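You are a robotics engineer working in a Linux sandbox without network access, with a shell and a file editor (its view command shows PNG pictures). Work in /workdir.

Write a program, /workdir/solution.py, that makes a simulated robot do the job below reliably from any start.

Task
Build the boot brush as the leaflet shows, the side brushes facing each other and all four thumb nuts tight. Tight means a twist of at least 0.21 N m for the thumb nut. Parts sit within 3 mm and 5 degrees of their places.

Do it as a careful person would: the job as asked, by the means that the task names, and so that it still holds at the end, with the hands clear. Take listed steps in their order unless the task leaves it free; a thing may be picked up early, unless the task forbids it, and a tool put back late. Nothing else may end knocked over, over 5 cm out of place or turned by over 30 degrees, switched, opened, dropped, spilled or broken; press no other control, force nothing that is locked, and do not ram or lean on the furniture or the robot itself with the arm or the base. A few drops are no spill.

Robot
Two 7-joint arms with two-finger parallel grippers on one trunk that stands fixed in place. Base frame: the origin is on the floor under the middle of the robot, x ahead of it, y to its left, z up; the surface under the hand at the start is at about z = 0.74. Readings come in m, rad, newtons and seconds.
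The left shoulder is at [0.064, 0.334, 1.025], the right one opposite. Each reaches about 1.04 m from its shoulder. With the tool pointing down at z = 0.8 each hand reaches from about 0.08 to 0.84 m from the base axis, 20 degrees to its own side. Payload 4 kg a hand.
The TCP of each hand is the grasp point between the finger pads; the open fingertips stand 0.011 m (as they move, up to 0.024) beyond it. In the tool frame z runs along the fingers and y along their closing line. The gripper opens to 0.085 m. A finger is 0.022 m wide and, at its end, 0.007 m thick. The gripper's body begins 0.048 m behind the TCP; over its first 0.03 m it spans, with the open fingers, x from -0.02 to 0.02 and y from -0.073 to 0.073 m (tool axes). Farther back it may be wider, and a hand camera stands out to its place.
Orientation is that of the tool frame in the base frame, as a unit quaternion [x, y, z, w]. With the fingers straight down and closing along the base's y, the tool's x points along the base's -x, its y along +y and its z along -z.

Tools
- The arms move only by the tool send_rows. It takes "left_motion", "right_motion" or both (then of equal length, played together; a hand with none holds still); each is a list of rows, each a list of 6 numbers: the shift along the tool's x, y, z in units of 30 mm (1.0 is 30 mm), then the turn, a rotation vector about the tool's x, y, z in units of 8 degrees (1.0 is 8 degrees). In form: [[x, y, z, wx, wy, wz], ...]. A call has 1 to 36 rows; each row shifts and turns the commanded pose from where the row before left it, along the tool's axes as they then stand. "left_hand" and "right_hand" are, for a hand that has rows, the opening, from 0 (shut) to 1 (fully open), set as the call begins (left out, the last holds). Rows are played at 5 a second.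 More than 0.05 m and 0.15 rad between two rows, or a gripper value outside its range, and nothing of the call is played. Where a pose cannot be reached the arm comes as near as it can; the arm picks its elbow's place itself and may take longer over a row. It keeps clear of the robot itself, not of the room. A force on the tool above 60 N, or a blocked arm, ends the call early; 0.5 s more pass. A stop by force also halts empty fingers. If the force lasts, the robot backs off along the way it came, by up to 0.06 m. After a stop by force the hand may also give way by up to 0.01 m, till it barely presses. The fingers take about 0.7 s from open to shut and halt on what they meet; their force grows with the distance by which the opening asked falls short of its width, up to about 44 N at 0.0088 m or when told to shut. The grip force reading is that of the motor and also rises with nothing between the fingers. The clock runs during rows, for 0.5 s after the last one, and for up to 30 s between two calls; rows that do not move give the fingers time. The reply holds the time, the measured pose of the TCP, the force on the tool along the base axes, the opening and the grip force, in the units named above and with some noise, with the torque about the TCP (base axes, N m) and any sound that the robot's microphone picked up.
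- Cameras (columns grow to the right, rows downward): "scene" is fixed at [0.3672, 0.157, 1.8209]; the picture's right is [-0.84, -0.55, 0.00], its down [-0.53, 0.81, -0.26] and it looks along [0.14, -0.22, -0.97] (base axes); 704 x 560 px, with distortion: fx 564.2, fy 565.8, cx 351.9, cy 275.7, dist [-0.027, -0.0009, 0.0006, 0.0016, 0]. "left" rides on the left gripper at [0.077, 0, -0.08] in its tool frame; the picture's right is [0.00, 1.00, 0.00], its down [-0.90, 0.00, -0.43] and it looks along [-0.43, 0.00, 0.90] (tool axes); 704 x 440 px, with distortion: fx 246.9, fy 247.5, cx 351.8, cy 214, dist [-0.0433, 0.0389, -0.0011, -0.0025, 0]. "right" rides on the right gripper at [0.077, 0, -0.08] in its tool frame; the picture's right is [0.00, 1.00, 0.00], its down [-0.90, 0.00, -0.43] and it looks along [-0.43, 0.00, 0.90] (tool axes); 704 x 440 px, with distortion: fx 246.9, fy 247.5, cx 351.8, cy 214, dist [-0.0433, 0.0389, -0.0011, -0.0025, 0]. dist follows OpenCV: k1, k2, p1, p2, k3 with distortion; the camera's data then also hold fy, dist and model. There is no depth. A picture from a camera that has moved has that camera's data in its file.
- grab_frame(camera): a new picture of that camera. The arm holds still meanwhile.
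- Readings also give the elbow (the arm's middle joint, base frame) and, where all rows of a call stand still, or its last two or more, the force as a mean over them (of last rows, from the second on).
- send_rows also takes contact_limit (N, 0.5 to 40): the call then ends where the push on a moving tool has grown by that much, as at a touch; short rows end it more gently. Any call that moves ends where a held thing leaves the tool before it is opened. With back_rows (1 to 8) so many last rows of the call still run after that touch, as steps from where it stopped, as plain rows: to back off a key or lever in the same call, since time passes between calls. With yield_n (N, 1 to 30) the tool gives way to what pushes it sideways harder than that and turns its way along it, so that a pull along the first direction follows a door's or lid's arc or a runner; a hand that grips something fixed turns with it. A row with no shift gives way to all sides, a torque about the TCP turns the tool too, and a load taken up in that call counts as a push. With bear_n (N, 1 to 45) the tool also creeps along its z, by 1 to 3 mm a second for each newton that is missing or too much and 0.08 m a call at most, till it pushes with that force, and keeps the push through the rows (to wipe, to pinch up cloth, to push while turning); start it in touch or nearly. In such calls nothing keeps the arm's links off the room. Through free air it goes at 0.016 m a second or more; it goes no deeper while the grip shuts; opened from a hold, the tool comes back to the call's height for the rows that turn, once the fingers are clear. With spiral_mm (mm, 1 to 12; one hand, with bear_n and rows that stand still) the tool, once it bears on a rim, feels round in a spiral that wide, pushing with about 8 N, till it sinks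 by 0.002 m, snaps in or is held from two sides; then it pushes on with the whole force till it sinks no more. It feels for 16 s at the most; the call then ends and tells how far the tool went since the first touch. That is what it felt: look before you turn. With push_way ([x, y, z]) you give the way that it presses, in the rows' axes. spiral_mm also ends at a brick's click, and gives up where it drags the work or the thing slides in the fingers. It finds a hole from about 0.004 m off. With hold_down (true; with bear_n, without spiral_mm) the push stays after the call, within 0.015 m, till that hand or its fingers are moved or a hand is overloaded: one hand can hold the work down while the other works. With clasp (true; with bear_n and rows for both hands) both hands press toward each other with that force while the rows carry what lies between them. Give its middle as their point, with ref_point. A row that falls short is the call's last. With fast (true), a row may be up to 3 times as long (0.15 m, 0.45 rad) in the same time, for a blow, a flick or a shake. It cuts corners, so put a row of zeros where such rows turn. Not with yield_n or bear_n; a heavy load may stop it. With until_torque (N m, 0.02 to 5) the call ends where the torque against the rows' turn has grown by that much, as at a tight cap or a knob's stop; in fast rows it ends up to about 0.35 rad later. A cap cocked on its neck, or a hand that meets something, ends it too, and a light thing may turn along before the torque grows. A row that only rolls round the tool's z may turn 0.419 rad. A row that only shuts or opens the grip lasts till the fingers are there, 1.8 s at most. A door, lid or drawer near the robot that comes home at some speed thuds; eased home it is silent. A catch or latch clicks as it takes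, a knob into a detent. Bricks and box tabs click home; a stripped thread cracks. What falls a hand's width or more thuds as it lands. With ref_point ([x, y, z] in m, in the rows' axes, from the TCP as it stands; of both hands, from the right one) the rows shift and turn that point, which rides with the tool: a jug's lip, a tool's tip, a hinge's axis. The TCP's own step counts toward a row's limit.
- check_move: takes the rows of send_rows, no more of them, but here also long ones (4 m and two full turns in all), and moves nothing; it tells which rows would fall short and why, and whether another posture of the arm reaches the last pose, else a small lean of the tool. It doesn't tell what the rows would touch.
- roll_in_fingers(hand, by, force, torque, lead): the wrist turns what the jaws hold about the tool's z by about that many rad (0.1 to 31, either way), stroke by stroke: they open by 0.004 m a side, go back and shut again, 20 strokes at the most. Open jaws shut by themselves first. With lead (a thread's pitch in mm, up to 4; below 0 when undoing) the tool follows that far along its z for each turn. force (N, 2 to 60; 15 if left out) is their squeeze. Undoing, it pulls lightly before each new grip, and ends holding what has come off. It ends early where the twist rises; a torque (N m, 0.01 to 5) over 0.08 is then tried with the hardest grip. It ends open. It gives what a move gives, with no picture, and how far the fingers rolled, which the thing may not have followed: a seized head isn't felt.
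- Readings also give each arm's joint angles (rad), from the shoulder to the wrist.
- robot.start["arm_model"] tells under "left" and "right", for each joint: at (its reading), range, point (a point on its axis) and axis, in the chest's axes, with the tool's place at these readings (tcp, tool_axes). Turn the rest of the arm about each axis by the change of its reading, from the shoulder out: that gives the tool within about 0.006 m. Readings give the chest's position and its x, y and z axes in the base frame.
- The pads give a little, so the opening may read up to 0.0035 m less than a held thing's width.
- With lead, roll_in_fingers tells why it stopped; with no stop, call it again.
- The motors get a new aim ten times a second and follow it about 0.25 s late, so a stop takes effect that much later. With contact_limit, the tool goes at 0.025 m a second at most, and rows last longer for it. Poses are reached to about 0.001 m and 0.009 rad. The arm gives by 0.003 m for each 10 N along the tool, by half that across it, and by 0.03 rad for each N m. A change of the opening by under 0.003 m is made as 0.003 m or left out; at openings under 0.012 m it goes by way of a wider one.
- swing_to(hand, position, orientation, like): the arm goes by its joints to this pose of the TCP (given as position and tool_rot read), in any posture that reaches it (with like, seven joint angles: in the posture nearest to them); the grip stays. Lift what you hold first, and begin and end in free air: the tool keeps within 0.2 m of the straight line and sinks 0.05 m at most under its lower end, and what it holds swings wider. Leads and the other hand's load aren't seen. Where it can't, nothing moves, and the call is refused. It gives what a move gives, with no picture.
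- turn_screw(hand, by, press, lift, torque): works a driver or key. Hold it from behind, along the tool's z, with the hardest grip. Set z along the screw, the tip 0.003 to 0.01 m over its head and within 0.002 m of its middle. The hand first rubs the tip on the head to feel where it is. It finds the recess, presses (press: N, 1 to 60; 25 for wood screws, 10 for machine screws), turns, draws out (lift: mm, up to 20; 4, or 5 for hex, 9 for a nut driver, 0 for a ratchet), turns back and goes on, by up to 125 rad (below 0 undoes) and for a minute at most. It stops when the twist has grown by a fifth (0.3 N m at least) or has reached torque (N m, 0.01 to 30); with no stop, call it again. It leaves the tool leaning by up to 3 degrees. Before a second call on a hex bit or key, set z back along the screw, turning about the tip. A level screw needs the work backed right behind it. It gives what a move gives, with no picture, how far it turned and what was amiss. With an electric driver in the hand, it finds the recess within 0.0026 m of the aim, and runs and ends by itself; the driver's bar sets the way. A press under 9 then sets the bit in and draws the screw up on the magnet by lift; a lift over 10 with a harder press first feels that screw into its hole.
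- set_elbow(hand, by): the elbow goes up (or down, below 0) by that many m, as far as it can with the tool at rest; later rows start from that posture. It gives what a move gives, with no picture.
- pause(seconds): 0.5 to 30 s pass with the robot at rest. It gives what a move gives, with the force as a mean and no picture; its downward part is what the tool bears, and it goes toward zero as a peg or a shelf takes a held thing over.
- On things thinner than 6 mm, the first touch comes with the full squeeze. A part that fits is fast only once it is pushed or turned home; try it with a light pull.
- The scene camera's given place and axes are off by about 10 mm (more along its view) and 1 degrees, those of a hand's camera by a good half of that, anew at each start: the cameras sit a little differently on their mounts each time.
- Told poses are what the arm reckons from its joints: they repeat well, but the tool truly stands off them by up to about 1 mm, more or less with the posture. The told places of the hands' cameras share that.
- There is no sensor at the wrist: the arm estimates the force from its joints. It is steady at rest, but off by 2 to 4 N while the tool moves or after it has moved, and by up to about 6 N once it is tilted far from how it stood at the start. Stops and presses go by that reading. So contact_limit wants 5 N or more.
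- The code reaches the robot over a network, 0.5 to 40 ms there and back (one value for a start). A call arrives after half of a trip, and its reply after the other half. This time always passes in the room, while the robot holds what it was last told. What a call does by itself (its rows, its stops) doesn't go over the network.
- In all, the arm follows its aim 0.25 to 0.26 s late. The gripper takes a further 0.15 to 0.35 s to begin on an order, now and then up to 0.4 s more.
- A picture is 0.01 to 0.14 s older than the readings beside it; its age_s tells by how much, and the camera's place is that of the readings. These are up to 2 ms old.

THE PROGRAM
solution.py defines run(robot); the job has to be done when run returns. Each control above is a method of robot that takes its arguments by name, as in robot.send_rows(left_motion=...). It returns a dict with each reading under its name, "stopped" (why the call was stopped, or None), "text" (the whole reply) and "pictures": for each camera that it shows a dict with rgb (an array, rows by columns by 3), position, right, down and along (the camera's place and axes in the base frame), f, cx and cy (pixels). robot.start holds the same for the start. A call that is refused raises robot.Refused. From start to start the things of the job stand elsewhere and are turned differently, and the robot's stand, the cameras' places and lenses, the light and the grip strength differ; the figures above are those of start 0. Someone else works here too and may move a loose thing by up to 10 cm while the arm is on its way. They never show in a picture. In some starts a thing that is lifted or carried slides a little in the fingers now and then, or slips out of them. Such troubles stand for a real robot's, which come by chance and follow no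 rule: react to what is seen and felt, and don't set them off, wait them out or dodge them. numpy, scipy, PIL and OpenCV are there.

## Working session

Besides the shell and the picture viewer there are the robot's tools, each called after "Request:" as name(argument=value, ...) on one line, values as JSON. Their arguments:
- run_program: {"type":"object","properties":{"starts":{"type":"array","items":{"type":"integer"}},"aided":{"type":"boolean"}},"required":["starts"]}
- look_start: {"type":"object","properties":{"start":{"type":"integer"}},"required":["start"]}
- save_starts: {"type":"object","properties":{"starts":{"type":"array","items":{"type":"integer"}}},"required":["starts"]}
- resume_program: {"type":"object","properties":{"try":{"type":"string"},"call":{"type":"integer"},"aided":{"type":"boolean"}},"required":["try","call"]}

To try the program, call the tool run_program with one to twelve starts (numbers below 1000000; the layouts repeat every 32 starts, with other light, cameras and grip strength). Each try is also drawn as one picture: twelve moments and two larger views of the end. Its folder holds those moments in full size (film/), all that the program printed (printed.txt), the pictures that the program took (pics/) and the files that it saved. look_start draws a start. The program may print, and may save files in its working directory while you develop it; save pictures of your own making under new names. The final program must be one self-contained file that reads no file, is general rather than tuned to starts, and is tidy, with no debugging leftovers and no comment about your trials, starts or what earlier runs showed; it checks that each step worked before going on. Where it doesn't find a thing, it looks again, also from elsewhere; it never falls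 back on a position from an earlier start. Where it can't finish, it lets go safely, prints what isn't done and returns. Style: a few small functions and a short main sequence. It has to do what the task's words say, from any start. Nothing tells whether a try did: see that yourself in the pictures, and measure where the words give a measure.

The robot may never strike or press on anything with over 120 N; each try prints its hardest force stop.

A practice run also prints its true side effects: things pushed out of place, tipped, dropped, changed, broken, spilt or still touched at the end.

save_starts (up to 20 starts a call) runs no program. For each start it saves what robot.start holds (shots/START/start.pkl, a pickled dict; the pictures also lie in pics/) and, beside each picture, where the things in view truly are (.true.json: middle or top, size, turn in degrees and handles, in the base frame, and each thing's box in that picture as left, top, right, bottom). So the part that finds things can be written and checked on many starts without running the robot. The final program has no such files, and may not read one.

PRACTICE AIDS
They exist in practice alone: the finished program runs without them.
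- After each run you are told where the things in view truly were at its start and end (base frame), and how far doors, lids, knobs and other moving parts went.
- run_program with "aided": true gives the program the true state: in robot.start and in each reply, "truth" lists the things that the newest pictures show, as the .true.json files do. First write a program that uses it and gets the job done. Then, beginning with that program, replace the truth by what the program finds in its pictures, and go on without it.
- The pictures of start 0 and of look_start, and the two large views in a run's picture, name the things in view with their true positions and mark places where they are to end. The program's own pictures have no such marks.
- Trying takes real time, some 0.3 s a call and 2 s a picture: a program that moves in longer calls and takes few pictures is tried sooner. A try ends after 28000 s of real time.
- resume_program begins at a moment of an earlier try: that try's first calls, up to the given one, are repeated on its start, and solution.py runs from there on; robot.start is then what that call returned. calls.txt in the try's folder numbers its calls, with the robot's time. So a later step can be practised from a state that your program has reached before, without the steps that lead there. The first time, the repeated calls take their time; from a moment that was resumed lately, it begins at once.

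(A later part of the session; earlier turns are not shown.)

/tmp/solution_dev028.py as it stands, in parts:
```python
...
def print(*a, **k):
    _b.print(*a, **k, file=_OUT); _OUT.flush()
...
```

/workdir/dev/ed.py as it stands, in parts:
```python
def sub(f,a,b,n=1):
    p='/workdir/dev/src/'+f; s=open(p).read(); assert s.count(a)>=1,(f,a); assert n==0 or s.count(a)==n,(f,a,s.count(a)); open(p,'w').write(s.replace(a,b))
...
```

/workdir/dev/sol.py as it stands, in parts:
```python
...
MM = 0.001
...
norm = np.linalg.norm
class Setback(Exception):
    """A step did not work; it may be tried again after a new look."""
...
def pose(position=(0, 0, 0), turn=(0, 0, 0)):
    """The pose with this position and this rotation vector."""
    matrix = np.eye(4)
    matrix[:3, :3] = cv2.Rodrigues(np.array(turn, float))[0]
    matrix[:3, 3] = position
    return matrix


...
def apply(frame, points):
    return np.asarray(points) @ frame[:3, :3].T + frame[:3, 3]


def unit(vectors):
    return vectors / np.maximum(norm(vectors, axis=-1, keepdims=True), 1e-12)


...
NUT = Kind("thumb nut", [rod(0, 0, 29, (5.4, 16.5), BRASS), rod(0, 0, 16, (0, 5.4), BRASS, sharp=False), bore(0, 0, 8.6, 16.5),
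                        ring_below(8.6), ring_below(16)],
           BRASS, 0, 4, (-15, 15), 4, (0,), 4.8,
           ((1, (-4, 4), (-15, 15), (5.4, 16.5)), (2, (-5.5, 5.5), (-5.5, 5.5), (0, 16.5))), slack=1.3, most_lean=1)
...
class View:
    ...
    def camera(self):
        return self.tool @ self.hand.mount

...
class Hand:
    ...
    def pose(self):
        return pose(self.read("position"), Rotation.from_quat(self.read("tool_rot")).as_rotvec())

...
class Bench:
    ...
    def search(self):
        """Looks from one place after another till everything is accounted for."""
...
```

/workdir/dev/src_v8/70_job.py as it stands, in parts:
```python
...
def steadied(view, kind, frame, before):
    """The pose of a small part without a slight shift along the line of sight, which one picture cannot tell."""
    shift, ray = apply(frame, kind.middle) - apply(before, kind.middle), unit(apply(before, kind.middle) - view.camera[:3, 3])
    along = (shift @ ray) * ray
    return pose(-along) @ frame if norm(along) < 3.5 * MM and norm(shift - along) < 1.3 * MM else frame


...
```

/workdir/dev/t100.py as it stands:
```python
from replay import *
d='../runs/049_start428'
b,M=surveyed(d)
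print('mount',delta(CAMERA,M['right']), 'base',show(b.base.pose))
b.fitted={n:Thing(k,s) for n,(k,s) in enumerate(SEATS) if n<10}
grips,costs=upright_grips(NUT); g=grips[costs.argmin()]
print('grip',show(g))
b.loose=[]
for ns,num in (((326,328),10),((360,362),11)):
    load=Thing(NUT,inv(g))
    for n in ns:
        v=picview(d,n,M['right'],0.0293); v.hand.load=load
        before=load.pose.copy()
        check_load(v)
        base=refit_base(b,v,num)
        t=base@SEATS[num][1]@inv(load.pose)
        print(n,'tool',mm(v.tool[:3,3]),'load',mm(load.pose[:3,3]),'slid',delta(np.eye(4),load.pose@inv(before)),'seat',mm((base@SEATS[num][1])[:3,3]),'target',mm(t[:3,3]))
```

```bash
cd /workdir && grep -H "check_load" runs/*/log.txt | grep -v "thumb nut\|spacer" > /tmp/cl2.txt; python3 - <<'EOF'
import re,numpy as np
n=0
for l in open('/tmp/cl2.txt'):
    m=re.search(r'(runs/\S+)/log.txt:\s+check_load \[v(\d+).*?\] (\w+ \w+) slid\(tool axes\) \[([^\]]*)\] \[[^\]]*\] edges ([\d.]+)(.*)',l)
    if not m: continue
    n+=1
    s=np.array(m[4].split(),float)
    if np.linalg.norm(s)>2.4: print(m[1][5:],'v'+m[2],m[3],s,m[5],m[6][:60])
print(n)
EOF
for r in 028_start297:68 031_start330:178; do f=runs/${r%:*}/log.txt; n=$(grep -n "check_load \[v${r#*:} " $f | cut -d: -f1); sed -n "$((n-6)),$((n+22))p" $f | cut -c1-190; echo; done
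```

```text
021_start204 v21 sole brush [-0.48 -0.03  2.51] 0.86  true-est [ 0.87 -1.07 -2.41] yaw -90.0 tilt 1
022_start212 v18 sole brush [3.05 0.04 1.36] 0.93  true-est [-0.24 -0.31  0.93] yaw 91.0 tilt 0
022_start212 v23 sole brush [ 2.86 -0.1  -2.46] 0.79  true-est [-0.45  0.57 -2.69] yaw 90.0 tilt 0
022_start212 v24 sole brush [-1.66 -0.03  6.77] 0.72  true-est [-0.71 -0.78  4.  ] yaw 91.0 tilt 0
022_start215 v18 sole brush [0.57 0.25 2.81] 0.93  true-est [ 0.53 -0.28  1.58] yaw 93.0 tilt 0
022_start215 v23 sole brush [-7.85 -0.   -2.09] 0.75  true-est [ 0.25 -8.17 -2.8 ] yaw 94.0 tilt 0
022_start215 v24 sole brush [-0.07  0.03  3.96] 0.82  true-est [ 1.06 -7.94  1.85] yaw 94.0 tilt 0
022_start215 v28 sole brush [ 7.97  0.07 -3.74] 0.96  true-est [-0.11  0.08 -1.21] yaw 94.0 tilt 0
022_start218 v23 sole brush [ 2.88  0.07 -2.48] 0.66  true-est [ 0.23  0.04 -3.22] yaw -7.0 tilt 0
022_start219 v18 sole brush [ 2.36  0.01 -1.58] 0.72  true-est [-0.94 -0.38 -1.51] yaw -91.0 tilt 0
022_start219 v19 sole brush [-0.79  0.27  4.03] 0.83  true-est [-0.81  1.22  2.33] yaw -91.0 tilt 0
022_start219 v23 sole brush [2.92 0.14 3.38] 0.75  true-est [ 0.08 -0.37 -1.65] yaw -91.0 tilt 0
022_start222 v22 sole brush [ 0.11 -0.06  2.7 ] 0.86  true-est [ 0.79 -0.34  3.18] yaw -7.0 tilt 0
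022_start222 v27 sole brush [ 2.27 -0.05  6.65] 0.93  true-est [ 0.33 -0.27  0.23] yaw -7.0 tilt 1
022_start222 v32 sole brush [0.04 0.03 2.67] 0.93  true-est [0.15 0.23 2.85] yaw 173.0 tilt 0
022_start223 v18 sole brush [0.19 0.16 2.98] 0.9  true-est [ 0.5  -0.32  2.16] yaw -90.0 tilt 0
022_start223 v40 sole brush [ 0.56 -0.11  4.01] 0.81  true-est [-0.47 -0.22  5.05] yaw 90.0 tilt 1
023_start225 v20 sole brush [2.49 0.03 0.87] 0.9  true-est [0.05 0.63 1.25] yaw -170.0 tilt 0
023_start225 v25 sole brush [2.93 0.01 0.27] 0.93  true-est [-0.01  0.25  0.04] yaw 9.0 tilt 1
023_start225 v35 mud bar [ 8.52  0.   -5.97] 0.69  true-est [11.41  2.54 -3.5 ] yaw -170.0 tilt 3
023_start225 v37 mud bar [-9.99 -0.    7.  ] 0.9  true-est [ 2.36  1.26 -5.33] yaw -171.0 tilt 13
023_start225 v39 mud bar [-3.6   0.    2.52] 0.85  true-est [-4.28 -0.71 -2.43] yaw -171.0 tilt 12
023_start225 v40 mud bar [-7.54 -0.    5.28] 0.8  true-est [-13.67  -2.16  -2.  ] yaw -171.0 tilt 12
023_start230 v31 sole brush [ 2.6  -0.15 -3.79] 0.89  true-est [-0.7  -0.53 -3.41] yaw 73.0 tilt 1
023_start231 v20 sole brush [4.13 0.08 0.34] 0.86  true-est [-0.32 -0.25  0.14] yaw -90.0 tilt 0
023_start232 v24 sole brush [0.62 0.41 3.32] 0.86  true-est [ 0.84 -0.42  3.09] yaw -82.0 tilt 0
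023_start232 v29 sole brush [0.61 0.32 3.27] 0.82  true-est [ 0.47 -0.51  3.74] yaw -81.0 tilt 0
023_start232 v34 sole brush [1.18 0.01 7.78] 0.79  true-est [ 0.26 -1.04  7.36] yaw -81.0 tilt 0
023_start232 v35 sole brush [ 0.53  0.14 -7.38] 0.71  true-est [ 0.54 -0.15 -0.33] yaw -82.0 tilt 0
023_start232 v39 mud bar [ 4.53 -0.    4.53] 0.96  true-est [-1.22  6.48 -0.58] yaw -81.0 tilt 0
023_start232 v41 mud bar [ 7.5 -0.   7.5] 0.85  true-est [-2.48 19.93  0.84] yaw -82.0 tilt 15
023_start239 v24 sole brush [ 2.45 -0.05  0.87] 0.83  true-est [1.04 1.2  1.25] yaw -17.0 tilt 0
023_start245 v18 sole brush [ 1.82 -0.11 -3.55] 0.66  true-est [ 0.12 -1.32 -3.17] yaw -90.0 tilt 0
023_start249 v18 sole brush [1.84 0.27 3.84] 0.97  true-est [-0.22  0.01  1.42] yaw -90.0 tilt 1
023_start251 v18 sole brush [ 2.93  0.07 -1.88] 0.76  true-est [ 0.49 -1.62 -1.9 ] yaw -91.0 tilt 0
023_start251 v36 mud bar [ 2.32 -0.   -0.62] 0.86  true-est [0.18 1.94 0.41] yaw -91.0 tilt 0
024_start256 v18 sole brush [ 2.45 -0.12 -2.08] 0.69  true-est [ 0.08  0.66 -3.41] yaw 90.0 tilt 0
024_start257 v29 sole brush [ 0.93  0.06 -2.59] 0.74  true-est [-0.84  0.04 -3.2 ] yaw -170.0 tilt 0
024_start257 v30 sole brush [-0.75  0.23  2.44] 0.89  true-est [-0.01  0.7  -0.96] yaw -171.0 tilt 0
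024_start257 v34 sole brush [1.03 0.07 4.1 ] 0.9  true-est [ 0.22 -0.03  1.48] yaw 9.0 tilt 1
024_start258 v20 sole brush [ 2.36  0.02 -4.8 ] 0.77  true-est [-1.83 -0.42 -3.19] yaw 177.0 tilt 0
024_start258 v25 sole brush [-0.13  0.13  5.57] 0.86  true-est [ 0.07 -0.5  -0.16] yaw 177.0 tilt 0
024_start259 v28 sole brush [1.14 0.11 7.71] 0.96  true-est [ 0.82 -0.69  4.41] yaw 90.0 tilt 4
024_start260 v18 sole brush [1.76 0.2  1.74] 0.86  true-est [ 0.5  -0.63  1.72] yaw 6.0 tilt 0
024_start260 v31 sole brush [ 2.41 -0.07  1.24] 0.87  true-est [ 0.7  -0.24  1.32] yaw -174.0 tilt 1
024_start260 v32 sole brush [ 0.49  0.11 -2.93] 0.93  true-est [ 0.02  0.13 -1.21] yaw -173.0 tilt 0
024_start261 v18 sole brush [-0.02 -0.01  5.69] 0.75  true-est [-0.4  -0.86  5.77] yaw 96.0 tilt 0
024_start261 v19 sole brush [ 0.53  0.35 -3.87] 0.82  true-est [-0.34 -0.77  1.51] yaw 96.0 tilt 1
024_start261 v31 sole brush [-0.08  0.05  6.09] 0.71  true-est [ 0.07 -1.18  5.87] yaw 96.0 tilt 0
024_start261 v32 sole brush [ 0.57  0.29 -3.66] 0.89  true-est [ 0.02 -0.68  2.21] yaw 96.0 tilt 0
024_start262 v31 sole brush [ 2.98  0.05 -0.42] 0.72  true-est [-0.65 -0.49 -0.55] yaw 74.0 tilt 0
024_start264 v45 sole brush [2.35 0.15 1.24] 0.85  true-est [ 0.58 -0.2   1.23] yaw -81.0 tilt 0
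024_start269 v24 sole brush [0.41 0.13 5.25] 0.97  true-est [-0.12 -0.9  -0.77] yaw -75.0 tilt 0
024_start269 v29 sole brush [ 2.33  0.13 -0.7 ] 0.93  true-est [-0.67 -0.81  0.17] yaw -76.0 tilt 0
024_start269 v79 side brush [-0.7   0.19  5.5 ] 0.98  true-est [-0.6   0.44  0.54] yaw 105.0 tilt 0
024_start278 v23 sole brush [ 2.43  0.19 -0.43] 0.93  true-est [0.17 0.35 0.25] yaw -177.0 tilt 0
024_start278 v28 sole brush [ 3.    0.15 -0.75] 0.9  true-est [ 0.45  0.38 -1.49] yaw -177.0 tilt 1
024_start280 v32 sole brush [0.71 0.01 6.15] 0.93  true-est [-0.49  0.18  0.72] yaw -93.0 tilt 0
028_start289 v30 sole brush [1.95 0.11 2.65] 0.79  true-est [0.35 0.44 3.15] yaw 9.0 tilt 0
028_start289 v31 sole brush [ 0.48  0.07 -3.21] 0.9  true-est [ 0.77  0.78 -0.56] yaw 9.0 tilt 0
028_start297 v23 sole brush [1.72 0.18 2.16] 0.9  true-est [ 0.25 -0.71  2.27] yaw -90.0 tilt 0
028_start300 v23 sole brush [0.73 0.07 5.97] 0.9  true-est [-0.11 -0.16  1.57] yaw -90.0 tilt 0
028_start302 v18 sole brush [0.53 0.25 2.41] 0.81  true-est [-0.03 -0.46  2.4 ] yaw 97.0 tilt 0
028_start302 v64 side brush [0.27 0.11 3.47] 0.48  true-est [-0.38  0.33  2.67] yaw -83.0 tilt 6
028_start302 v66 side brush [-0.18 -0.62 -4.56] 0.98  true-est [-0.09 -0.16 -0.43] yaw -83.0 tilt 1
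028_start303 v18 sole brush [ 2.4  -0.01  0.56] 0.83  true-est [0.66 0.48 1.65] yaw -17.0 tilt 0
028_start304 v20 sole brush [ 0.41  0.11 -3.12] 0.86  true-est [ 0.24  0.48 -1.56] yaw -178.0 tilt 0
028_start305 v22 sole brush [ 3.51  0.15 -0.57] 0.97  true-est [ 0.45  0.43 -0.6 ] yaw -12.0 tilt 1
028_start305 v41 mud bar [ 2.51 -0.   -0.67] 0.87  true-est [-3.1   1.09  0.11] yaw -12.0 tilt 0
028_start312 v22 sole brush [0.73 0.23 4.28] 0.72  true-est [-0.04  1.22  3.98] yaw -94.0 tilt 0
028_start312 v23 sole brush [ 0.51  0.14 -4.15] 0.9  true-est [0.09 0.42 0.32] yaw -94.0 tilt 0
030_start338 v18 sole brush [1.79 0.1  1.62] 0.83  true-est [-0.37  0.11  1.92] yaw 93.0 tilt 0
030_start339 v18 sole brush [0.1  0.12 5.71] 0.9  true-est [0.35 0.24 1.11] yaw 90.0 tilt 0
030_start339 v28 sole brush [1.91 0.12 1.9 ] 0.93  true-est [ 0.15 -0.24  2.19] yaw -90.0 tilt 0
030_start340 v18 sole brush [2.42 0.09 1.03] 0.79  true-est [-0.35  0.01  0.23] yaw 91.0 tilt 0
030_start343 v18 sole brush [0.06 0.06 5.09] 0.9  true-est [0.26 0.02 1.08] yaw -87.0 tilt 0
030_start343 v68 side brush [-0.66  0.04  6.  ] 0.95  true-est [ 0.47  0.2  -0.1 ] yaw 93.0 tilt 0
030_start347 v18 sole brush [ 1.29 -0.14 -4.95] 0.69  true-est [-0.08 -0.63 -4.86] yaw -91.0 tilt 0
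030_start347 v23 sole brush [0.58 0.08 2.68] 0.93  true-est [ 0.26 -0.81  1.04] yaw -91.0 tilt 3
031_start330 v20 sole brush [0.05 0.25 5.44] 0.83  true-est [ 1.04 -0.2   1.74] yaw -179.0 tilt 1
031_start330 v22 sole brush [-1.81  0.15  9.76] 0.72  true-est [ 1.59  0.41 -9.12] yaw -180.0 tilt 1
031_start330 v23 sole brush [1.16 0.03 8.65] 0.82  true-est [-0.07  0.55 -0.36] yaw -179.0 tilt 1
031_start330 v44 sole brush [1.82 0.08 2.14] 0.88  true-est [1.05 0.09 1.74] yaw -180.0 tilt 0
031_start347 v23 sole brush [0.01 0.19 2.99] 0.89  true-est [-0.07 -0.67  3.18] yaw -91.0 tilt 0
031_start347 v36 sole brush [ 2.46  0.18 -1.27] 0.72  true-est [ 0.25 -0.17 -0.66] yaw 89.0 tilt 0
031_start347 v49 mud bar [ 2.55  0.   -0.51] 0.77  true-est [-0.4  -2.12  0.38] yaw -91.0 tilt 1
031_start354 v30 sole brush [ 4.21 -0.22 -7.75] 0.83  true-est [-1.82 -0.37 -7.35] yaw -3.0 tilt 1
031_start355 v18 sole brush [2.37 0.09 0.53] 0.8  true-est [ 0.09 -0.14  0.13] yaw -90.0 tilt 0
031_start355 v46 sole brush [1.2  0.29 3.38] 0.89  true-est [0.36 0.4  3.19] yaw -90.0 tilt 0
031_start355 v93 side brush [-0.19  0.17  4.22] 1.0  true-est [0.38 0.3  0.62] yaw -90.0 tilt 0
031_start356 v23 sole brush [1.34 0.18 2.01] 0.92  true-est [0.53 0.11 2.6 ] yaw 6.0 tilt 0
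031_start356 v33 sole brush [1.58 0.23 1.81] 0.92  true-est [0.11 0.01 2.3 ] yaw -174.0 tilt 0
031_start356 v104 side brush [-3.49  0.44  1.16] 0.73  true-est [ 0.84 -3.54  1.25] yaw -174.0 tilt 1
031_start356 v105 side brush [ 3.62  0.07 -0.6 ] 0.97  true-est [0.81 0.46 0.33] yaw -174.0 tilt 1
031_start358 v23 sole brush [2.49 0.1  0.92] 0.93  true-est [0.45 0.08 1.12] yaw 74.0 tilt 0
031_start358 v33 sole brush [1.28 0.17 2.17] 0.86  true-est [-0.09  0.14  1.97] yaw 74.0 tilt 0
038_start358 v8 mud bar [-11.   0.  -0.] 0.96  true-est [ 2.93 10.94 -0.71] yaw -106.0 tilt 0
038_start358 v9 mud bar [-5.2  0.  -0. ] 0.85  true-est [ 4.6  15.96 -0.58] yaw -106.0 tilt 0
040_start358 v6 mud bar [-11.   0.   0.] 1.0  true-est [ 2.62 10.46 -0.26] yaw -106.0 tilt 0
040_start358 v7 mud bar [-5.4  0.  -0. ] 0.85  true-est [ 4.14 15.87 -0.28] yaw -107.0 tilt 0
043_start400 v30 sole brush [ 2.88  0.2  -1.15] 0.87  true-est [-0.09 -0.06 -1.55] yaw 1.0 tilt 0
048_start413 v28 sole brush [ 1.75  0.18 -3.61] 0.78  true-est [ 0.96  0.47 -3.91] yaw -100.0 tilt 0
050_start428 v18 sole brush [ 1.26 -0.13 -3.77] 0.65  true-est [-0.43  0.4  -3.58] yaw 90.0 tilt 1
050_start428 v23 sole brush [ 3.49 -0.01 -5.61] 0.76  true-est [-0.45  0.44 -6.23] yaw -91.0 tilt 0
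050_start428 v32 sole brush [ 3.85  0.2  -0.97] 0.86  true-est [-0.09 -0.72 -0.16] yaw -91.0 tilt 1
836
  seen_at [v67 cpu0.0] True thumb nut edges 0.94 [-0.    0.01  0.  ] [0.   0.   0.05] true-est [ 0.33 -0.14 -0.25] yaw -70.0 tilt 0
  approach [v67 cpu0.9] right thumb nut at [ 533.67 -448.86  740.  ] h0.09 s0.00 lean 0/0 off [-0.   0.  28.4] w30+8 goal [551.03 -98.87 836.2 ] h-164.83 s0.00 cost 0.01 true-est [ 0.33 -0.1
    #231 t462 r 2  p[ 533.9 -449.   819.1] w46.4 F[-1.  -0.5  0.1]     
    #232 t465 r 3 {'contact_limit': 10} p[ 533.3 -449.1  767.8] w46.4 F[ 0.3 -1.7  1.7]     
    #233 t467 r 5 {'right_hand': 0.0} p[ 533.8 -449.2  768. ] w29.6 F[ 0.6 -1.8  1.6]     
    #234 t473 r 27  p[551.4 -98.4 897.2] w28.8 F[ 0.3 -1.2 -0.3]     
  check_load [v68 cpu0.5] thumb nut slid(tool axes) [-1.38  0.14  4.27] [-0.02  0.05 -0.01] edges 0.83 true-est [1.93 0.85 1.83] yaw -59.0 tilt 0
  refit_base [v68 cpu0.5] seat moved [-1.31 -1.47 -0.72] [-0.14  0.08 -0.1 ] edges 0.68 0.69
    #236 t475 r 2  p[ 552.2 -100.   900.7] w28.8 F[ 0.6 -0.4 -1.2]     
  check_load [v69 cpu0.5] thumb nut slid(tool axes) [-0.    0.01  0.02] [-0.01  0.07 -0.01] edges 0.83 true-est [1.19 0.65 2.34] yaw -59.0 tilt 0
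  refit_base [v69 cpu0.5] seat moved [ 0.67 -0.39 -0.37] [-0.13  0.08  0.06] edges 0.67 0.75
    #238 t477 r 2  p[550.7 -99.6 881.3] w28.8 F[ 0.6 -0.8 -0.5]     
    #239 t478 r 2  p[ 551.6 -100.1  879.8] w28.8 F[ 0.4 -0.7  0.1]     
    #240 t480 r 9 {'contact_limit': 8} p[550.9 -99.7 869.5] w28.8 F[ 0.8 -1.3  0.4] STOP stopped in row 7 (right hand): the force on the tool changed    
    #242 t483 r 5 {'contact_limit': 10} p[552.2 -99.3 881. ] w28.8 F[-1.3 -0.8 -2.3]     
  press_home [v69 cpu0.0] False above 12.9 aside [ 0.67 -0.18]
    #243 t484 r 2  p[551.2 -99.9 900.9] w28.8 F[ 0.2 -0.3 -0.2]     
  check_load [v70 cpu0.4] thumb nut slid(tool axes) [-0.03  0.04 -0.03] [-0.02 -0.04 -0.  ] edges 0.92 true-est [1.4  0.36 2.1 ] yaw -59.0 tilt 2
  refit_base [v70 cpu0.5] seat moved [-0.4  -0.18 -0.3 ] [-0.14  0.07 -0.07] edges 0.67 0.69
    #245 t486 r 2  p[ 550.7 -100.2  881.1] w28.8 F[-0.1 -1.1 -0.1]     
    #246 t487 r 2  p[ 549.8 -100.1  880.9] w28.8 F[-0.2 -1.9  1. ]     
    #247 t489 r 9 {'contact_limit': 8} p[549.9 -99.8 866.9] w28.8 F[ 1.5 -0.9  2.3] STOP stopped in row 8 (right hand): the force on the tool changed    
  press_home [v70 cpu0.0] True above -1.3 aside [-0.07 -0.23]
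    #249 t492 r 5 {'right_hand': 0.433} p[549.9 -99.8 866.9] w37.2 F[ 1.7 -0.8  1.8]     
    #250 t493 r 2  p[ 549.6 -100.   887.1] w37.2 F[ 0.2 -0.2 -1.1]     
  seen_at [v71 cpu0.0] True thumb nut edges 0.91 [ 0.25 -0.11 -0.02] [ 0.16  1.1  -0.08] true-est [0.43 0.24 0.88] yaw -59.0 tilt 0
== 10 thumb nut (fitted)
    #252 t495 r 5 {'right_hand': 0.447} p[ 550.7 -100.4  897.6] w37.2 F[ 0.9 -1.3 -0.8]     
  refit_base [v72 cpu0.4] seat moved [-0.57  0.04 -0.65] [-0.09 -0.01 -0.14] edges 0.65 0.61

  seen_at [v177 cpu0.0] True thumb nut edges 0.94 [-0.  0.  0.] [0.   0.   0.03] true-est [ 0.01 -0.29 -0.25] yaw 89.0 tilt 0
  approach [v177 cpu0.9] left thumb nut at [ 517.99 -122.71  740.  ] h0.11 s0.00 lean 0/0 off [-0.   0.  28.4] w30+8 goal [699.72  49.36 836.2 ] h150.24 s0.00 cost 0.20 true-est [ 0.01 -0.29
    #609 t1307 l 3  p[ 518.4 -122.5  818.5] w46.5 F[-0.1 -0.5  0.5]     
    #610 t1309 l 3 {'contact_limit': 10} p[ 517.6 -122.5  768.1] w46.5 F[-0.7 -0.2  0.3]     
    #611 t1311 l 5 {'left_hand': 0.0} p[ 517.7 -122.6  768.4] w29.0 F[-0.8 -0.2  0.4]     
    #612 t1316 l 21  p[699.3  49.2 897.1] w28.7 F[-0.3  0.9  0.4]     
  check_load [v178 cpu0.4] thumb nut slid(tool axes) [-1.15  0.25  4.72] [-0.02  0.05 -0.01] edges 0.68 true-est [ 0.64 -0.4   1.77] yaw 105.0 tilt 0
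  refit_base [v178 cpu0.5] seat moved [-0.3   0.04 -0.03] [ 0.07 -0.04  0.01] edges 0.81 0.82
    #614 t1318 l 2  p[700.8  48.3 901.1] w28.7 F[-1.4  0.7 -0.3]     
  check_load [v179 cpu0.4] thumb nut slid(tool axes) [0.02 0.15 0.02] [0.   0.07 0.  ] edges 0.68 true-est [ 1.18 -0.34  1.79] yaw 105.0 tilt 0
  refit_base [v179 cpu0.5] seat moved [-0.    0.11 -0.28] [0.13 0.01 0.04] edges 0.82 0.83
    #616 t1320 l 2  p[700.3  49.8 881.8] w28.7 F[-1.1 -0.6  0.7]     
    #617 t1322 l 2  p[700.7  48.6 882.7] w28.7 F[-1.9 -0.2  0.5]     
    #618 t1324 l 9 {'contact_limit': 8} p[699.9  49.2 868.5] w28.7 F[-4.   0.1  2.5] STOP stopped in row 8 (left hand): the force on the tool changed     
  press_home [v179 cpu0.0] True above -0.6 aside [-0.62  0.19]
    #620 t1327 l 5 {'left_hand': 0.432} p[700.7  48.9 868.4] w37.3 F[-1.5 -0.3  1.3]     
    #621 t1328 l 2  p[700.4  48.5 887.9] w37.3 F[-1.3  0.8  1.1]     
  seen_at [v180 cpu0.0] True thumb nut edges 0.88 [-0.62 -0.52  0.63] [-0.25  0.99 -0.08] true-est [-0.19 -0.32  0.2 ] yaw 105.0 tilt 0
== 10 thumb nut (fitted)
== 11 thumb nut
  choose_plan [v180 cpu0.3] left thumb nut at [ 480.36 -177.15  740.  ] h0.00 s0.00 lean 0/0 off [ 0.  -0.  28.4] w30+8 goal [499.43  48.58 836.2 ] h-44.82 s0.00 cost 0.01
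    #623 t1332 l 12 {'left_hand': 1.0} p[ 480.6 -176.7  881.3] w84.8 F[-1.1 -0.6  0.7]     
  observe [v181 cpu0.1] 4
  seen_at [v181 cpu0.0] True thumb nut edges 0.95 [ 0. -0.  0.] [0.   0.   0.07] true-est [ 0.81  0.1  -0.25] yaw -17.0 tilt 0
    #625 t1334 l 5 {'left_hand': 0.541} p[ 480.5 -176.9  881.8] w45.9 F[-1.3 -0.6  0.4]     
    #626 t1336 l 6 {'left_hand': 0.541} p[ 481.  -176.9  817.5] w45.9 F[-1.1 -1.1  1. ]     
  observe [v182 cpu0.1] 4
  seen_at [v182 cpu0.0] True thumb nut edges 0.95 [0. 0. 0.] [ 0.    0.   -0.14] true-est [ 0.78  0.05 -0.25] yaw -17.0 tilt 0
  approach [v182 cpu0.8] left thumb nut at [ 480.22 -177.05  740.  ] h-0.07 s0.00 lean 0/0 off [ 0.  -0.  28.4] w30+8 goal [499.43  48.58 836.2 ] h-59.82 s0.00 cost 0.00 true-est [ 0.78  0.0
```

```bash
cd /workdir && python3 - <<'EOF'
import re,numpy as np,collections
D=collections.defaultdict(list)
for l in open('/tmp/cl.txt'):
    m=re.search(r'runs/(\d+)_start(\d+)/log.txt:\s+check_load \[v(\d+).*?\] (thumb nut|spacer) slid\(tool axes\) \[([^\]]*)\] \[[^\]]*\] edges ([\d.]+)(.*)',l)
    if not m: continue
    s=np.array(m[5].split(),float)
    ray=np.array([-77,0,100 if m[4]!='spacer' else 109.]); ray/=np.linalg.norm(ray)
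    D[m[4]].append((int(m[1]),int(m[2]),int(m[3]),s@np.array([ray[2],0,-ray[0]]),s[1],s@ray))
for k,v in D.items():
    v=np.array(v); print(k,len(v))
    for lo,hi in ((0,24),(25,99)):
        w=v[(v[:,0]>=lo)&(v[:,0]<=hi)]
        print(' runs',lo,hi,len(w),'cross pct',np.round(np.percentile(w[:,3],[0,1,5,50,95,99,100]),2),'y',np.round(np.percentile(w[:,4],[0,50,100]),2),'along',np.round(np.percentile(w[:,5],[0,1,5,50,95,99,100]),2))
    print(np.round(v[abs(v[:,3])>0.8],2))
EOF
cat dev/src/60_bench.py
```

```text
# ---------------------------------------------------------------- the bench

LOOKOUTS = [(0.5, 0.3, 0), (0.7, 0.3, 25), (0.45, 0.05, 0), (0.62, 0.05, 25), (0.42, 0.55, 0), (0.65, 0.55, 25)]


class Bench:
    """The two hands, and what is known of the things on the table."""

    def __init__(self, robot):
        self.hands = [Hand(robot, "left"), Hand(robot, "right")]
        self.base = None
        self.fitted = {}                        # by the numbers of their seats: the parts, with their poses in the base's frame
        self.loose = []
        self.strays = []                        # parts that have to be found again, where they were known last
        self.table = np.zeros(GRID, bool)
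        self.foreign = heights_of([])           # of what is no part of the job

    def things(self, but=None):
        return [self.base] + carried(self.base.pose, self.fitted.values()) + [thing for thing in self.loose if thing is not but]

    def heights(self, but=None):
        return np.maximum(self.foreign, heights_of(self.things(but)))

    def missing(self):
        """The kinds of which not all are accounted for, the most striking first."""
        known = [thing.kind for thing in self.things() + self.strays + [hand.load for hand in self.hands] if thing]
        return [kind for kind in (SIDE, SOLE, BLOCK if BAR in known else RACK, NUT, SPACER) if known.count(kind) < kind.count]

    def lift_out(self, part):
        """Takes a loose part off the list, and gives it; of the mud bar, its block stays."""
        self.loose.remove(part)
        if part.kind is not RACK:
            return part
        self.loose.append(Thing(BLOCK, part.pose))
        return Thing(BAR, part.pose)

    def other(self, hand):
        return self.hands[hand is self.hands[0]]

    def call(self, hand):
        """Makes room for this hand."""
        if self.base:
            hand.skyline = self.other(hand).skyline = widened(np.maximum(self.heights() + 8 * MM, CARRY_LEVEL), 40 * MM)
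        self.other(hand).park()

    def views_from(self, lookouts):
        for hand in self.hands:
            self.call(hand)
            for x, y, lean in lookouts:
                hand.travel(tool_at((x, hand.sign * y, 1.03), np.pi, (0, -lean * DEG, 0)), FULL_OPENING)
                yield hand.look()

    def views_round(self, place, height, rolls=(2.5, 1, -0.5, -2)):
        """Pictures of a place from all sides, by the hand that is nearer."""
        hand = min(self.hands, key=lambda hand: norm(hand.shoulder[:2] - place[:2]))
        self.call(hand)
        above = hand.within_reach(tool_at((max(place[0], 0.42), place[1], TABLE + height), 0))
        for roll in rolls:
            hand.travel(hand.aloft(hand.rolled(above, roll) @ pose((30 * MM, 0, 0))), FULL_OPENING)
            yield hand.look()

    def survey(self):
        """Finds the base, calibrates both cameras on it and then finds everything else."""
        views, self.loose = [], []
        self.hands[0].park()
        for lookouts in (LOOKOUTS[:2], LOOKOUTS[2:4], LOOKOUTS[4:]):
            views += self.views_from(lookouts)
            if any(map(self.place_base, views)):
                break
        else:
            raise Setback("the base is nowhere to be seen")
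        for hand in self.hands[::-1]:
            views += self.calibrate(hand)
        for kind, view in product(self.missing(), views):
            self.discover(view, kind)
        self.map_table(views)
        self.search()
        return True

    def place_base(self, view):
        """Finds the base in this picture: near where it was, else anywhere. Tells whether it is there."""
        shape, frame, edges = assembly(self.fitted.values()), None, 0
        if self.base:
            frame, edges = fit_nearby(view, shape, self.base.pose, product((0, -6 * MM, 6 * MM), repeat=2), None, self.loose)
        if edges < 0.65:
            frame = find_base(view, shape, [self.base.middle] if self.base else [])
        if frame is not None:
            self.base = Thing(BASE, levelled(frame, TABLE))
        return frame is not None

    def seek_base(self):
        if not any(map(self.place_base, chain(self.views_round(self.base.middle, 0.2), self.views_from(LOOKOUTS)))):
            raise Setback("the base is nowhere to be seen")

    def calibrate(self, hand):
        """Finds where the camera truly sits on the hand, from pictures of the base with the wrist rolled round."""
        self.call(hand)
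        above = hand.within_reach(tool_at((*self.base.middle[:2], TABLE + 0.17), 0))
        aside = hand.within_reach(pose((-0.03, hand.sign * 0.12, 0.03)) @ above)
        views = []
        for tool, roll in [(aside, 2.5), (above, 2.5), (above, 1), (above, -0.5), (above, -2), (aside, -2)]:
            hand.travel(hand.rolled(tool, roll))
            views.append(hand.look())
        found = [(view, frame) for view, frame in zip(views, map(find_base, views)) if frame is not None]
        mount, frame, miss = fit_mount(*zip(*found)) if len(found) > 3 else (None, None, np.inf)
        if miss > 0.5:
            raise Setback(f"the {hand.side} camera could not be calibrated")
        hand.mount, self.base.pose = mount, frame
        return views

    def map_table(self, views):
        """Marks the table, and what hides it from all sides and is no part of the job."""
        places = np.c_[np.indices(GRID).reshape(2, -1).T * CELL + GRID_CORNER, np.full(np.prod(GRID), TABLE)]
        bare = opened(np.any([cv2.remap(view.without(), view.project(places).reshape(*GRID, 2).astype(np.float32), None,
                                        cv2.INTER_NEAREST) == BLUE for view in views], axis=0), 10 * MM)
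        known = widened(heights_of(self.things()), 15 * MM) > TABLE + MM
        self.table = ~opened(~bare & ~known, 40 * MM)
        self.foreign = foreign_heights(opened((outline_of(bare) > 0) & ~bare & ~known, 25 * MM))

    def discover(self, view, kind):
        """Adds the upright things of this kind that the picture shows and that are not known yet."""
        for _ in range(kind.count):
            others = self.things() + view.load
            middles = blobs(view, view.without(others), kind, TABLE + kind.middle[2]) if kind in self.missing() else []
            sightings = (sight(view, kind, middle, all_headings(kind), others) for middle in middles
                         if norm(middle - view.camera[:2, 3]) < 0.4)
            found = next((sighting for sighting in sightings if sighting.sure), None)
            if not found:
                return
            self.loose.append(Thing(kind, found.pose))
            self.foreign[widened(heights_of(self.loose[-1:]), 30 * MM) > TABLE + MM] = TABLE

    def observe(self, view):
        """Brings the things that stand on the table up to date with a picture."""
        for thing in [thing for thing in self.loose if thing.upright and thing.kind is not BAR]:
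            others = self.things(but=thing) + view.load
            colour, seen, _ = likeness(view, view.without(others), thing.kind, thing.pose)
            if seen > 0.5 and norm(thing.middle[:2] - view.camera[:2, 3]) < 0.3:
                sighting = sight(view, thing.kind, thing.middle, [heading(thing.pose)], others, [thing.pose])
                if sighting.sure:
                    thing.pose = sighting.pose
                elif colour < 0.1:
                    self.loose.remove(thing)
        for kind in self.missing():
            self.discover(view, kind)

    def traces(self, views):
        screen = widened(np.maximum(self.foreign, TABLE + 2 * MM * ~self.table), 10 * MM)
        return [Trace(view, self.things(), screen) for view in views]

    def track_down(self, stray, place):
        """Looks round this place for a part that may lie anyhow, even on a seat. Tells whether it is found."""
        kind, views = stray.kind, list(self.views_round(place, 0.15 + 0.25 * stray.kind.size[0]))
        seats = {number: self.base.pose @ seat for number, (wanted, seat) in enumerate(SEATS)
                 if wanted is kind and number not in self.fitted and all(earlier in self.fitted for earlier in range(number)
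                                                                         if SEATS[earlier][0] is not kind)}
        racks = [thing.pose for thing in self.loose if kind is BAR and thing.kind is BLOCK]
        frame = locate(self.traces(views), kind, [stray.pose, *seats.values(), *racks], self.things())
        if frame is None:
            return False
        self.strays.remove(stray)
        depths = (0, THREAD / 2, THREAD) if kind is NUT else (0,)       # a nut may have gone down its thread
        for (number, seat), depth in product(seats.items(), depths):
            if kind.coincides(frame, raised(seat, -depth * MM), 2.5 * MM, 4 * DEG):
                self.fitted[number] = Thing(*SEATS[number])
                return True
        self.loose.append(Thing(kind, frame))
        return True

    def search(self):
        """Looks from one place after another till everything is accounted for."""
        for stray in list(self.strays):
            self.track_down(stray, stray.middle)
        views = []
        for lookouts in (LOOKOUTS[:2], LOOKOUTS[2:4], LOOKOUTS[4:]):
            unseen = self.views_from(lookouts)
            while (self.missing() or self.strays) and (view := next(unseen, None)):
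                self.observe(view)
                views.append(view)
        self.strays += [Thing(kind, np.eye(4)) for kind in self.missing() if kind not in (RACK, BLOCK)]
        for stray in list(self.strays):
            any(self.track_down(stray, place) for place in islice(likely_places(self.traces(views), stray.kind), 2))

    def clearance(self, but=None):
        """A map of how far each place is from the nearest thing or edge of the table."""
        return cv2.distanceTransform(np.uint8(self.table & (self.heights(but) < TABLE + MM)), cv2.DIST_L2, 5) * CELL

    def free_places(self, kind):
        """Places on the table where a part has room all round, those near both shoulders first."""
        places = np.array(list(product(np.arange(0.36, 0.8, 0.02), np.arange(-0.6, 0.61, 0.02))))
        room = self.clearance()[cells(places)] - norm(kind.size[:2]) / 2
        costs = norm(places - (0.4, 0), axis=1) - 4 * np.minimum(room, 40 * MM)
        return [places[k] for k in np.argsort(costs) if room[k] > 10 * MM]

    def way_out(self, part):
        """The shifts that lead a part, step by step and round everything else, to the nearest handy place with room."""
        shifts = np.moveaxis(np.mgrid[-40:41, -40:41, :1][..., 0], 0, -1) * 10 * MM
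        points = apply(part.pose, part.kind.skin) + shifts[:, :, None]
        room = self.clearance(but=part)[cells(points)].min(-1)
        sunk = np.where(self.table, self.heights(but=part), np.inf)[cells(points)] > points[..., 2] + 2 * MM
        handy = np.any([norm((part.middle + shifts - hand.shoulder)[..., :2], axis=-1) < 0.66 for hand in self.hands], axis=0)
        tolls = 1 + 2 * (room < 10 * MM) + 1000 * sunk.mean(-1)
        costs = np.where(handy & (room > 25 * MM) & (norm(shifts, axis=-1) > 30 * MM), 0, 1e6)
        for _ in range(80):
            costs = np.minimum(costs, tolls + cv2.erode(costs, np.ones((3, 3))))
        way = [(40, 40)]
        while 0 < costs[way[-1]] < 1e6:
            way.append(min(product(*(range(max(k - 1, 0), min(k + 2, 81)) for k in way[-1])), key=costs.__getitem__))
        return [shifts[cell] for cell in way]

Traceback (most recent call last):
  File "<stdin>", line 7, in <module>
numpy._core._exceptions._UFuncOutputCastingError: Cannot cast ufunc 'divide' output from dtype('float64') to dtype('int64') with casting rule 'same_kind'
```

```bash
cd /workdir && python3 - <<'EOF'
import re,numpy as np,collections
np.set_printoptions(suppress=True,linewidth=200)
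D=collections.defaultdict(list)
for l in open('/tmp/cl.txt'):
    m=re.search(r'runs/(\d+)_start(\d+)/log.txt:\s+check_load \[v(\d+).*?\] (thumb nut|spacer) slid\(tool axes\) \[([^\]]*)\] \[[^\]]*\] edges ([\d.]+)(.*)',l)
    if not m: continue
    s=np.array(m[5].split(),float)
    ray=np.array([-77,0,100. if m[4]!='spacer' else 92.]); ray/=np.linalg.norm(ray)
    D[m[4]].append((int(m[1]),int(m[2]),int(m[3]),s@np.array([ray[2],0,-ray[0]]),s[1],s@ray))
for k,v in D.items():
    v=np.array(v); print(k,len(v))
    for lo,hi in ((0,24),(25,99)):
        w=v[(v[:,0]>=lo)&(v[:,0]<=hi)]
        print(' runs',lo,hi,len(w),'cross pct',np.round(np.percentile(w[:,3],[0,1,5,50,95,99,100]),2),'y',np.round(np.percentile(w[:,4],[0,50,100]),2),'along',np.round(np.percentile(w[:,5],[0,1,5,50,95,99,100]),2))
    print(np.round(v[abs(v[:,3])>0.8],2))
EOF
grep -h -A14 "check_load \[v108 " runs/028_start289/log.txt | cut -c1-200; grep -h -B8 "check_load \[v108 " runs/028_start289/log.txt | cut -c1-200
grep -h "press_home" -B1 runs/0[3-5]*/log.txt | grep -A1 "limit': 8" | grep press_home | awk '{print $4, $6}' | sort -k2 -n | awk '{printf "%s:%s ", substr($1,1,1), $2}'
```

```text
spacer 449
 runs 0 24 177 cross pct [-1.27 -1.08 -0.54  0.01  0.7   1.19  1.55] y [-0.16  0.06  0.41] along [-2.44 -1.91 -1.38  0.06  1.58  2.65  2.9 ]
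 runs 25 99 272 cross pct [-0.49 -0.34 -0.21  0.    0.34  0.52  0.68] y [-0.24  0.03  0.34] along [-0.06 -0.04 -0.02  0.01  0.05  0.06  0.07]
[[ 21.   204.    61.    -1.24  -0.05   1.42]
 [ 21.   206.    59.     0.89   0.06   0.19]
 [ 21.   206.    87.    -1.27   0.14   0.74]
 [ 22.   215.    59.     0.91   0.15  -1.54]
 [ 22.   222.    47.     1.11   0.05   1.28]
 [ 22.   222.    60.    -1.02   0.11   0.35]
 [ 23.   239.    49.    -0.92  -0.14  -1.27]
 [ 24.   259.    38.     1.55   0.24   0.97]
 [ 24.   260.    56.    -0.9    0.06  -0.46]
 [ 24.   269.    69.     1.44   0.15   0.6 ]]
thumb nut 423
 runs 0 24 144 cross pct [-1.12 -0.98 -0.6  -0.02  0.51  0.83  1.  ] y [-0.1   0.08  0.38] along [-1.81 -1.4  -0.47  0.25  2.02  2.57  4.48]
 runs 25 99 279 cross pct [-1.88 -0.88 -0.49 -0.04  0.15  0.52  1.97] y [-0.26  0.04  0.37] along [-0.02 -0.01 -0.01  0.01  0.03  0.15  4.44]
[[ 21.   204.   124.     1.     0.11  -0.43]
 [ 21.   206.   159.    -0.88   0.08   0.71]
 [ 22.   223.    83.     0.87   0.33  -0.02]
 [ 24.   261.    71.    -1.12   0.24   1.71]
 [ 24.   262.   113.    -1.06  -0.03  -1.81]
 [ 28.   289.   108.    -1.88   0.01   0.51]
 [ 28.   297.    68.     1.51   0.14   4.23]
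 [ 30.   349.    92.    -1.22   0.22   0.01]
 [ 31.   330.   178.     1.97   0.25   4.44]
 [ 31.   354.    96.    -0.89   0.12  -0.01]
 [ 31.   356.   130.    -0.87   0.36   0.03]]
  check_load [v108 cpu0.5] thumb nut slid(tool axes) [-1.8   0.01 -0.74] [0.02 0.02 0.  ] edges 0.61 true-est [ 0.71 -0.52  0.91] yaw -45.0 tilt 0
  refit_base [v108 cpu0.6] seat moved [-0.73  1.63 -0.27] [ 0.04 -0.09  0.62] edges 0.66 0.47
    #396 t1315 r 2  p[687.6 -12.1 897.2] w29.7 F[-0.7  0.9 -1.2]     
  check_load [v109 cpu0.5] thumb nut slid(tool axes) [ 0.08 -0.06  0.07] [0.02 0.04 0.01] edges 0.7 true-est [ 0.6  -0.14  0.58] yaw -44.0 tilt 0
  refit_base [v109 cpu0.6] seat moved [-0.42  0.29  0.11] [ 0.06 -0.06  0.21] edges 0.67 0.43
    #398 t1317 r 2  p[687.4 -11.2 875.9] w29.7 F[-2.1  0.5 -1.9]     
    #399 t1319 r 9 {'contact_limit': 8} p[688.4 -11.1 867.6] w29.2 F[-0.3 -0.1  0.1] STOP stopped in row 7 (right hand): the force on the tool changed    
    #401 t1322 r 5 {'contact_limit': 10} p[686.8 -12.2 877.1] w29.2 F[-1.3  0.9 -1. ]     
  press_home [v109 cpu0.0] False above 12.8 aside [-0.71  0.66]
    #402 t1323 r 2  p[687.3 -12.  897.1] w29.2 F[-0.7  1.5 -0.3]     
  check_load [v110 cpu0.5] thumb nut slid(tool axes) [-0.01 -0.   -0.03] [ 0.01 -0.08  0.01] edges 0.66 true-est [ 1.11 -0.17  1.63] yaw -48.0 tilt 6
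  refit_base [v110 cpu0.5] seat moved [0.04 0.58 0.14] [ 0.07 -0.05 -0.04] edges 0.67 0.55
    #404 t1325 r 2  p[687.1 -11.4 876.5] w29.2 F[-1.   1.4 -1.1]     
    #405 t1326 r 2  p[686.6 -12.1 878.3] w29.2 F[-0.8  0.1 -1. ]     
    #406 t1328 r 9 {'contact_limit': 8} p[685.8 -11.5 863.1] w29.2 F[-0.2  1.3 -1.3] STOP stopped in row 8 (right hand): the force on the tool changed    
    #389 t1301 r 9 {'right_hand': 0.541} p[ 764.1 -287.9  818.1] w46.0 F[-0.5  0.7  0.7]     
  observe [v107 cpu0.1] 2
  seen_at [v107 cpu0.0] True thumb nut edges 0.92 [ 0.01 -0.    0.  ] [0.   0.   0.02] true-est [ 0.09  0.11 -0.25] yaw -141.0 tilt 0
  approach [v107 cpu0.8] right thumb nut at [ 763.91 -287.11  740.  ] h0.02 s0.00 lean 0/0 off [-0.   0.  28.4] w30+8 goal [683.99 -12.43 836.2 ] h174.35 s0.00 cost 0.51 true-est [ 0.09  0.11 -0.25] y
    #391 t1302 r 2  p[ 763.9 -286.6  819.2] w46.0 F[-0.4  0.5  0.3]     
    #392 t1305 r 3 {'contact_limit': 10} p[ 763.9 -287.4  768.6] w46.0 F[-0.9  0.4 -0.3]     
    #393 t1307 r 5 {'right_hand': 0.0} p[ 763.7 -287.6  768.7] w29.7 F[-0.9  0.2  0. ]     
    #394 t1312 r 25  p[684.6 -12.7 897.8] w29.7 F[-1.6  0.6 -0.5]     
  check_load [v108 cpu0.5] thumb nut slid(tool axes) [-1.8   0.01 -0.74] [0.02 0.02 0.  ] edges 0.61 true-est [ 0.71 -0.52  0.91] yaw -45.0 tilt 0
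T:-1.6 T:-1.1 T:-1.0 T:-0.7 T:-0.6 T:-0.3 T:-0.3 T:-0.3 T:-0.2 T:-0.2 T:-0.1 T:-0.1 T:-0.1 T:-0.0 T:-0.0 T:0.0 T:0.0 T:0.0 T:0.1 T:0.1 T:0.1 T:0.1 T:0.2 T:0.2 T:0.2 T:0.2 T:0.2 T:0.2 T:0.2 T:0.2 T:0.2 T:0.3 T:0.3 T:0.3 T:0.3 T:0.3 T:0.3 T:0.3 T:0.3 T:0.3 T:0.3 T:0.3 T:0.4 T:0.4 T:0.4 T:0.4 T:0.4 T:0.4 T:0.4 T:0.5 T:0.5 T:0.5 T:0.5 T:0.5 T:0.6 T:0.6 T:0.6 T:0.6 T:0.6 T:0.6 T:0.7 T:0.7 T:0.7 T:0.7 T:0.8 T:0.8 T:0.8 T:0.8 T:0.8 T:0.8 T:0.9 T:0.9 T:0.9 T:0.9 T:0.9 T:0.9 T:0.9 T:1.0 T:1.0 T:1.0 T:1.0 T:1.0 T:1.0 T:1.1 T:1.1 T:1.1 T:1.2 T:1.2 T:1.3 
```

```bash
cd /workdir/dev && python3 - <<'EOF'
from ed import *
import inspect; print(inspect.getsource(sub))
sub('src/70_job.py' if False else '70_job.py' if 'src' in inspect.getsource(sub) else 'src/70_job.py',
'''    """The pose of a small part without a slight shift along the line of sight, which one picture cannot tell."""
    shift, ray = apply(frame, kind.middle) - apply(before, kind.middle), unit(apply(before, kind.middle) - view.camera[:3, 3])
    along = (shift @ ray) * ray
    return pose(-along) @ frame if norm(along) < 3.5 * MM and norm(shift - along) < 1.3 * MM else frame
''',
'''    """The pose of a small part. One picture hardly tells its distance, so that is kept unless the part is seen to have slid."""
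    shift, ray = apply(frame, kind.middle) - apply(before, kind.middle), unit(apply(before, kind.middle) - view.camera[:3, 3])
    along = (shift @ ray) * ray
    if norm(shift - along) < 1.3 * MM:
        return pose(-along) @ frame
    if kind is NUT:     # it goes on so short a way that only its true height tells whether it is on its post
        raise Setback("the thumb nut has slid in the fingers")
    return frame
''')
EOF
diff src_v8/70_job.py src/70_job.py; cd /workdir; bash dev/build.sh; cd dev; OMP_NUM_THREADS=1 python3 t100.py; cd ..
python3 - <<'EOF'
import re,glob
out=[]
for f in sorted(glob.glob('runs/0[2-5]*/log.txt')):
    if int(f[5:8])<28: continue
    kind=None; last=''
    for l in open(f):
        if 'check_load' in l and 'slid' in l:
            kind=re.search(r'\] (.*?) slid',l)[1]; last=l[l.find('true-est'):].strip()
        m=re.search(r'press_home .*\] (True|False) above (\S+)',l)
        if m and kind=='sole brush': out.append((m[1],float(m[2]),f[5:-8],last))
print(len(out)); print(sorted(x[1] for x in out if x[0]=='True')); print(*[x for x in out if x[0]=='False'],sep='\n')
EOF
```

```text
def sub(f,a,b,n=1):
    p='/workdir/dev/src/'+f; s=open(p).read(); assert s.count(a)>=1,(f,a); assert n==0 or s.count(a)==n,(f,a,s.count(a)); open(p,'w').write(s.replace(a,b))

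260c260
<     """The pose of a small part without a slight shift along the line of sight, which one picture cannot tell."""
---
>     """The pose of a small part. One picture hardly tells its distance, so that is kept unless the part is seen to have slid."""
263c263,267
<     return pose(-along) @ frame if norm(along) < 3.5 * MM and norm(shift - along) < 1.3 * MM else frame
---
>     if norm(shift - along) < 1.3 * MM:
>         return pose(-along) @ frame
>     if kind is NUT:     # it goes on so short a way that only its true height tells whether it is on its post
>         raise Setback("the thumb nut has slid in the fingers")
>     return frame
mount [-3.05  2.06 -2.05] [ 0.02 -0.35 -0.1 ] base [548.72  97.9  740.  ] h-0.19 s0.00
grip [-0.   0.  28.4] h180.00 s180.00
326 tool [480.51  -2.88 898.71] load [ 0.31  0.19 28.63] slid [0.34 0.16 0.23] [-0.05 -0.05 -0.  ] seat [480.27  -2.22 835.94] target [480.6   -2.4  864.57]
328 tool [479.73  -2.54 896.47] load [ 0.28  0.2  28.61] slid [-0.02 -0.01 -0.02] [-0.03 -0.03 -0.  ] seat [480.3   -2.45 836.17] target [480.62  -2.62 864.78]
360 tool [481.97 197.31 896.46] load [ 0.17  0.21 28.52] slid [0.17 0.18 0.12] [-0.05 -0.    0.  ] seat [481.11 197.61 835.87] target [481.29 197.49 864.39]
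362 tool [480.71 197.99 898.05] load [-0.17  0.35 28.26] slid [-0.35  0.14 -0.26] [ 0.    0.02 -0.01] seat [480.69 197.59 836.11] target [480.52 197.32 864.37]
125
[-3.9, -3.0, -2.4, -2.3, -2.2, -2.0, -1.9, -1.7, -1.7, -1.7, -1.5, -1.5, -1.5, -1.4, -1.4, -1.4, -1.4, -1.4, -1.2, -1.2, -1.1, -1.1, -1.1, -1.1, -1.0, -0.9, -0.9, -0.9, -0.9, -0.8, -0.7, -0.7, -0.7, -0.7, -0.7, -0.6, -0.6, -0.6, -0.5, -0.5, -0.5, -0.4, -0.4, -0.4, -0.4, -0.3, -0.3, -0.3, -0.3, -0.3, -0.2, -0.2, -0.2, -0.2, -0.2, -0.1, -0.1, -0.1, -0.1, 0.0, 0.0, -0.0, 0.0, -0.0, 0.1, 0.1, 0.1, 0.1, 0.2, 0.2, 0.2, 0.2, 0.3, 0.3, 0.3, 0.4, 0.4, 0.4, 0.4, 0.4, 0.5, 0.5, 0.5, 0.5, 0.5, 0.5, 0.5, 0.6, 0.6, 0.6, 0.7, 0.7, 0.8, 0.8, 0.8, 0.8, 0.8, 0.9, 0.9, 0.9, 0.9, 1.0, 1.1, 1.2, 1.2, 1.3, 1.4, 1.5, 1.6, 2.2, 3.3, 3.4, 4.6, 5.3, 13.6]
('False', 17.9, '028_start296', 'true-est [ 0.71 -0.36 -0.8 ] yaw -82.0 tilt 0')
('False', 18.4, '028_start303', 'true-est [0.33 0.12 0.95] yaw -17.0 tilt 0')
('False', 18.6, '028_start304', 'true-est [0.13 0.18 1.56] yaw -179.0 tilt 0')
('False', 18.5, '030_start340', 'true-est [-0.36 -0.48  1.28] yaw 91.0 tilt 0')
('False', 18.5, '031_start330', 'true-est [ 1.15 -0.3   1.13] yaw -180.0 tilt 1')
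('False', 17.3, '031_start330', 'true-est [ 1.59  0.41 -9.12] yaw -180.0 tilt 1')
('False', 17.4, '031_start330', 'true-est [-0.07  0.55 -0.36] yaw -179.0 tilt 1')
('False', 17.3, '031_start330', 'true-est [ 0.3  -0.19 -0.38] yaw -180.0 tilt 0')
('False', 18.0, '031_start330', 'true-est [ 0.    0.4  -0.49] yaw 180.0 tilt 1')
('False', 17.6, '050_start428', 'true-est [-0.17  1.1  -6.57] yaw -91.0 tilt 0')
```

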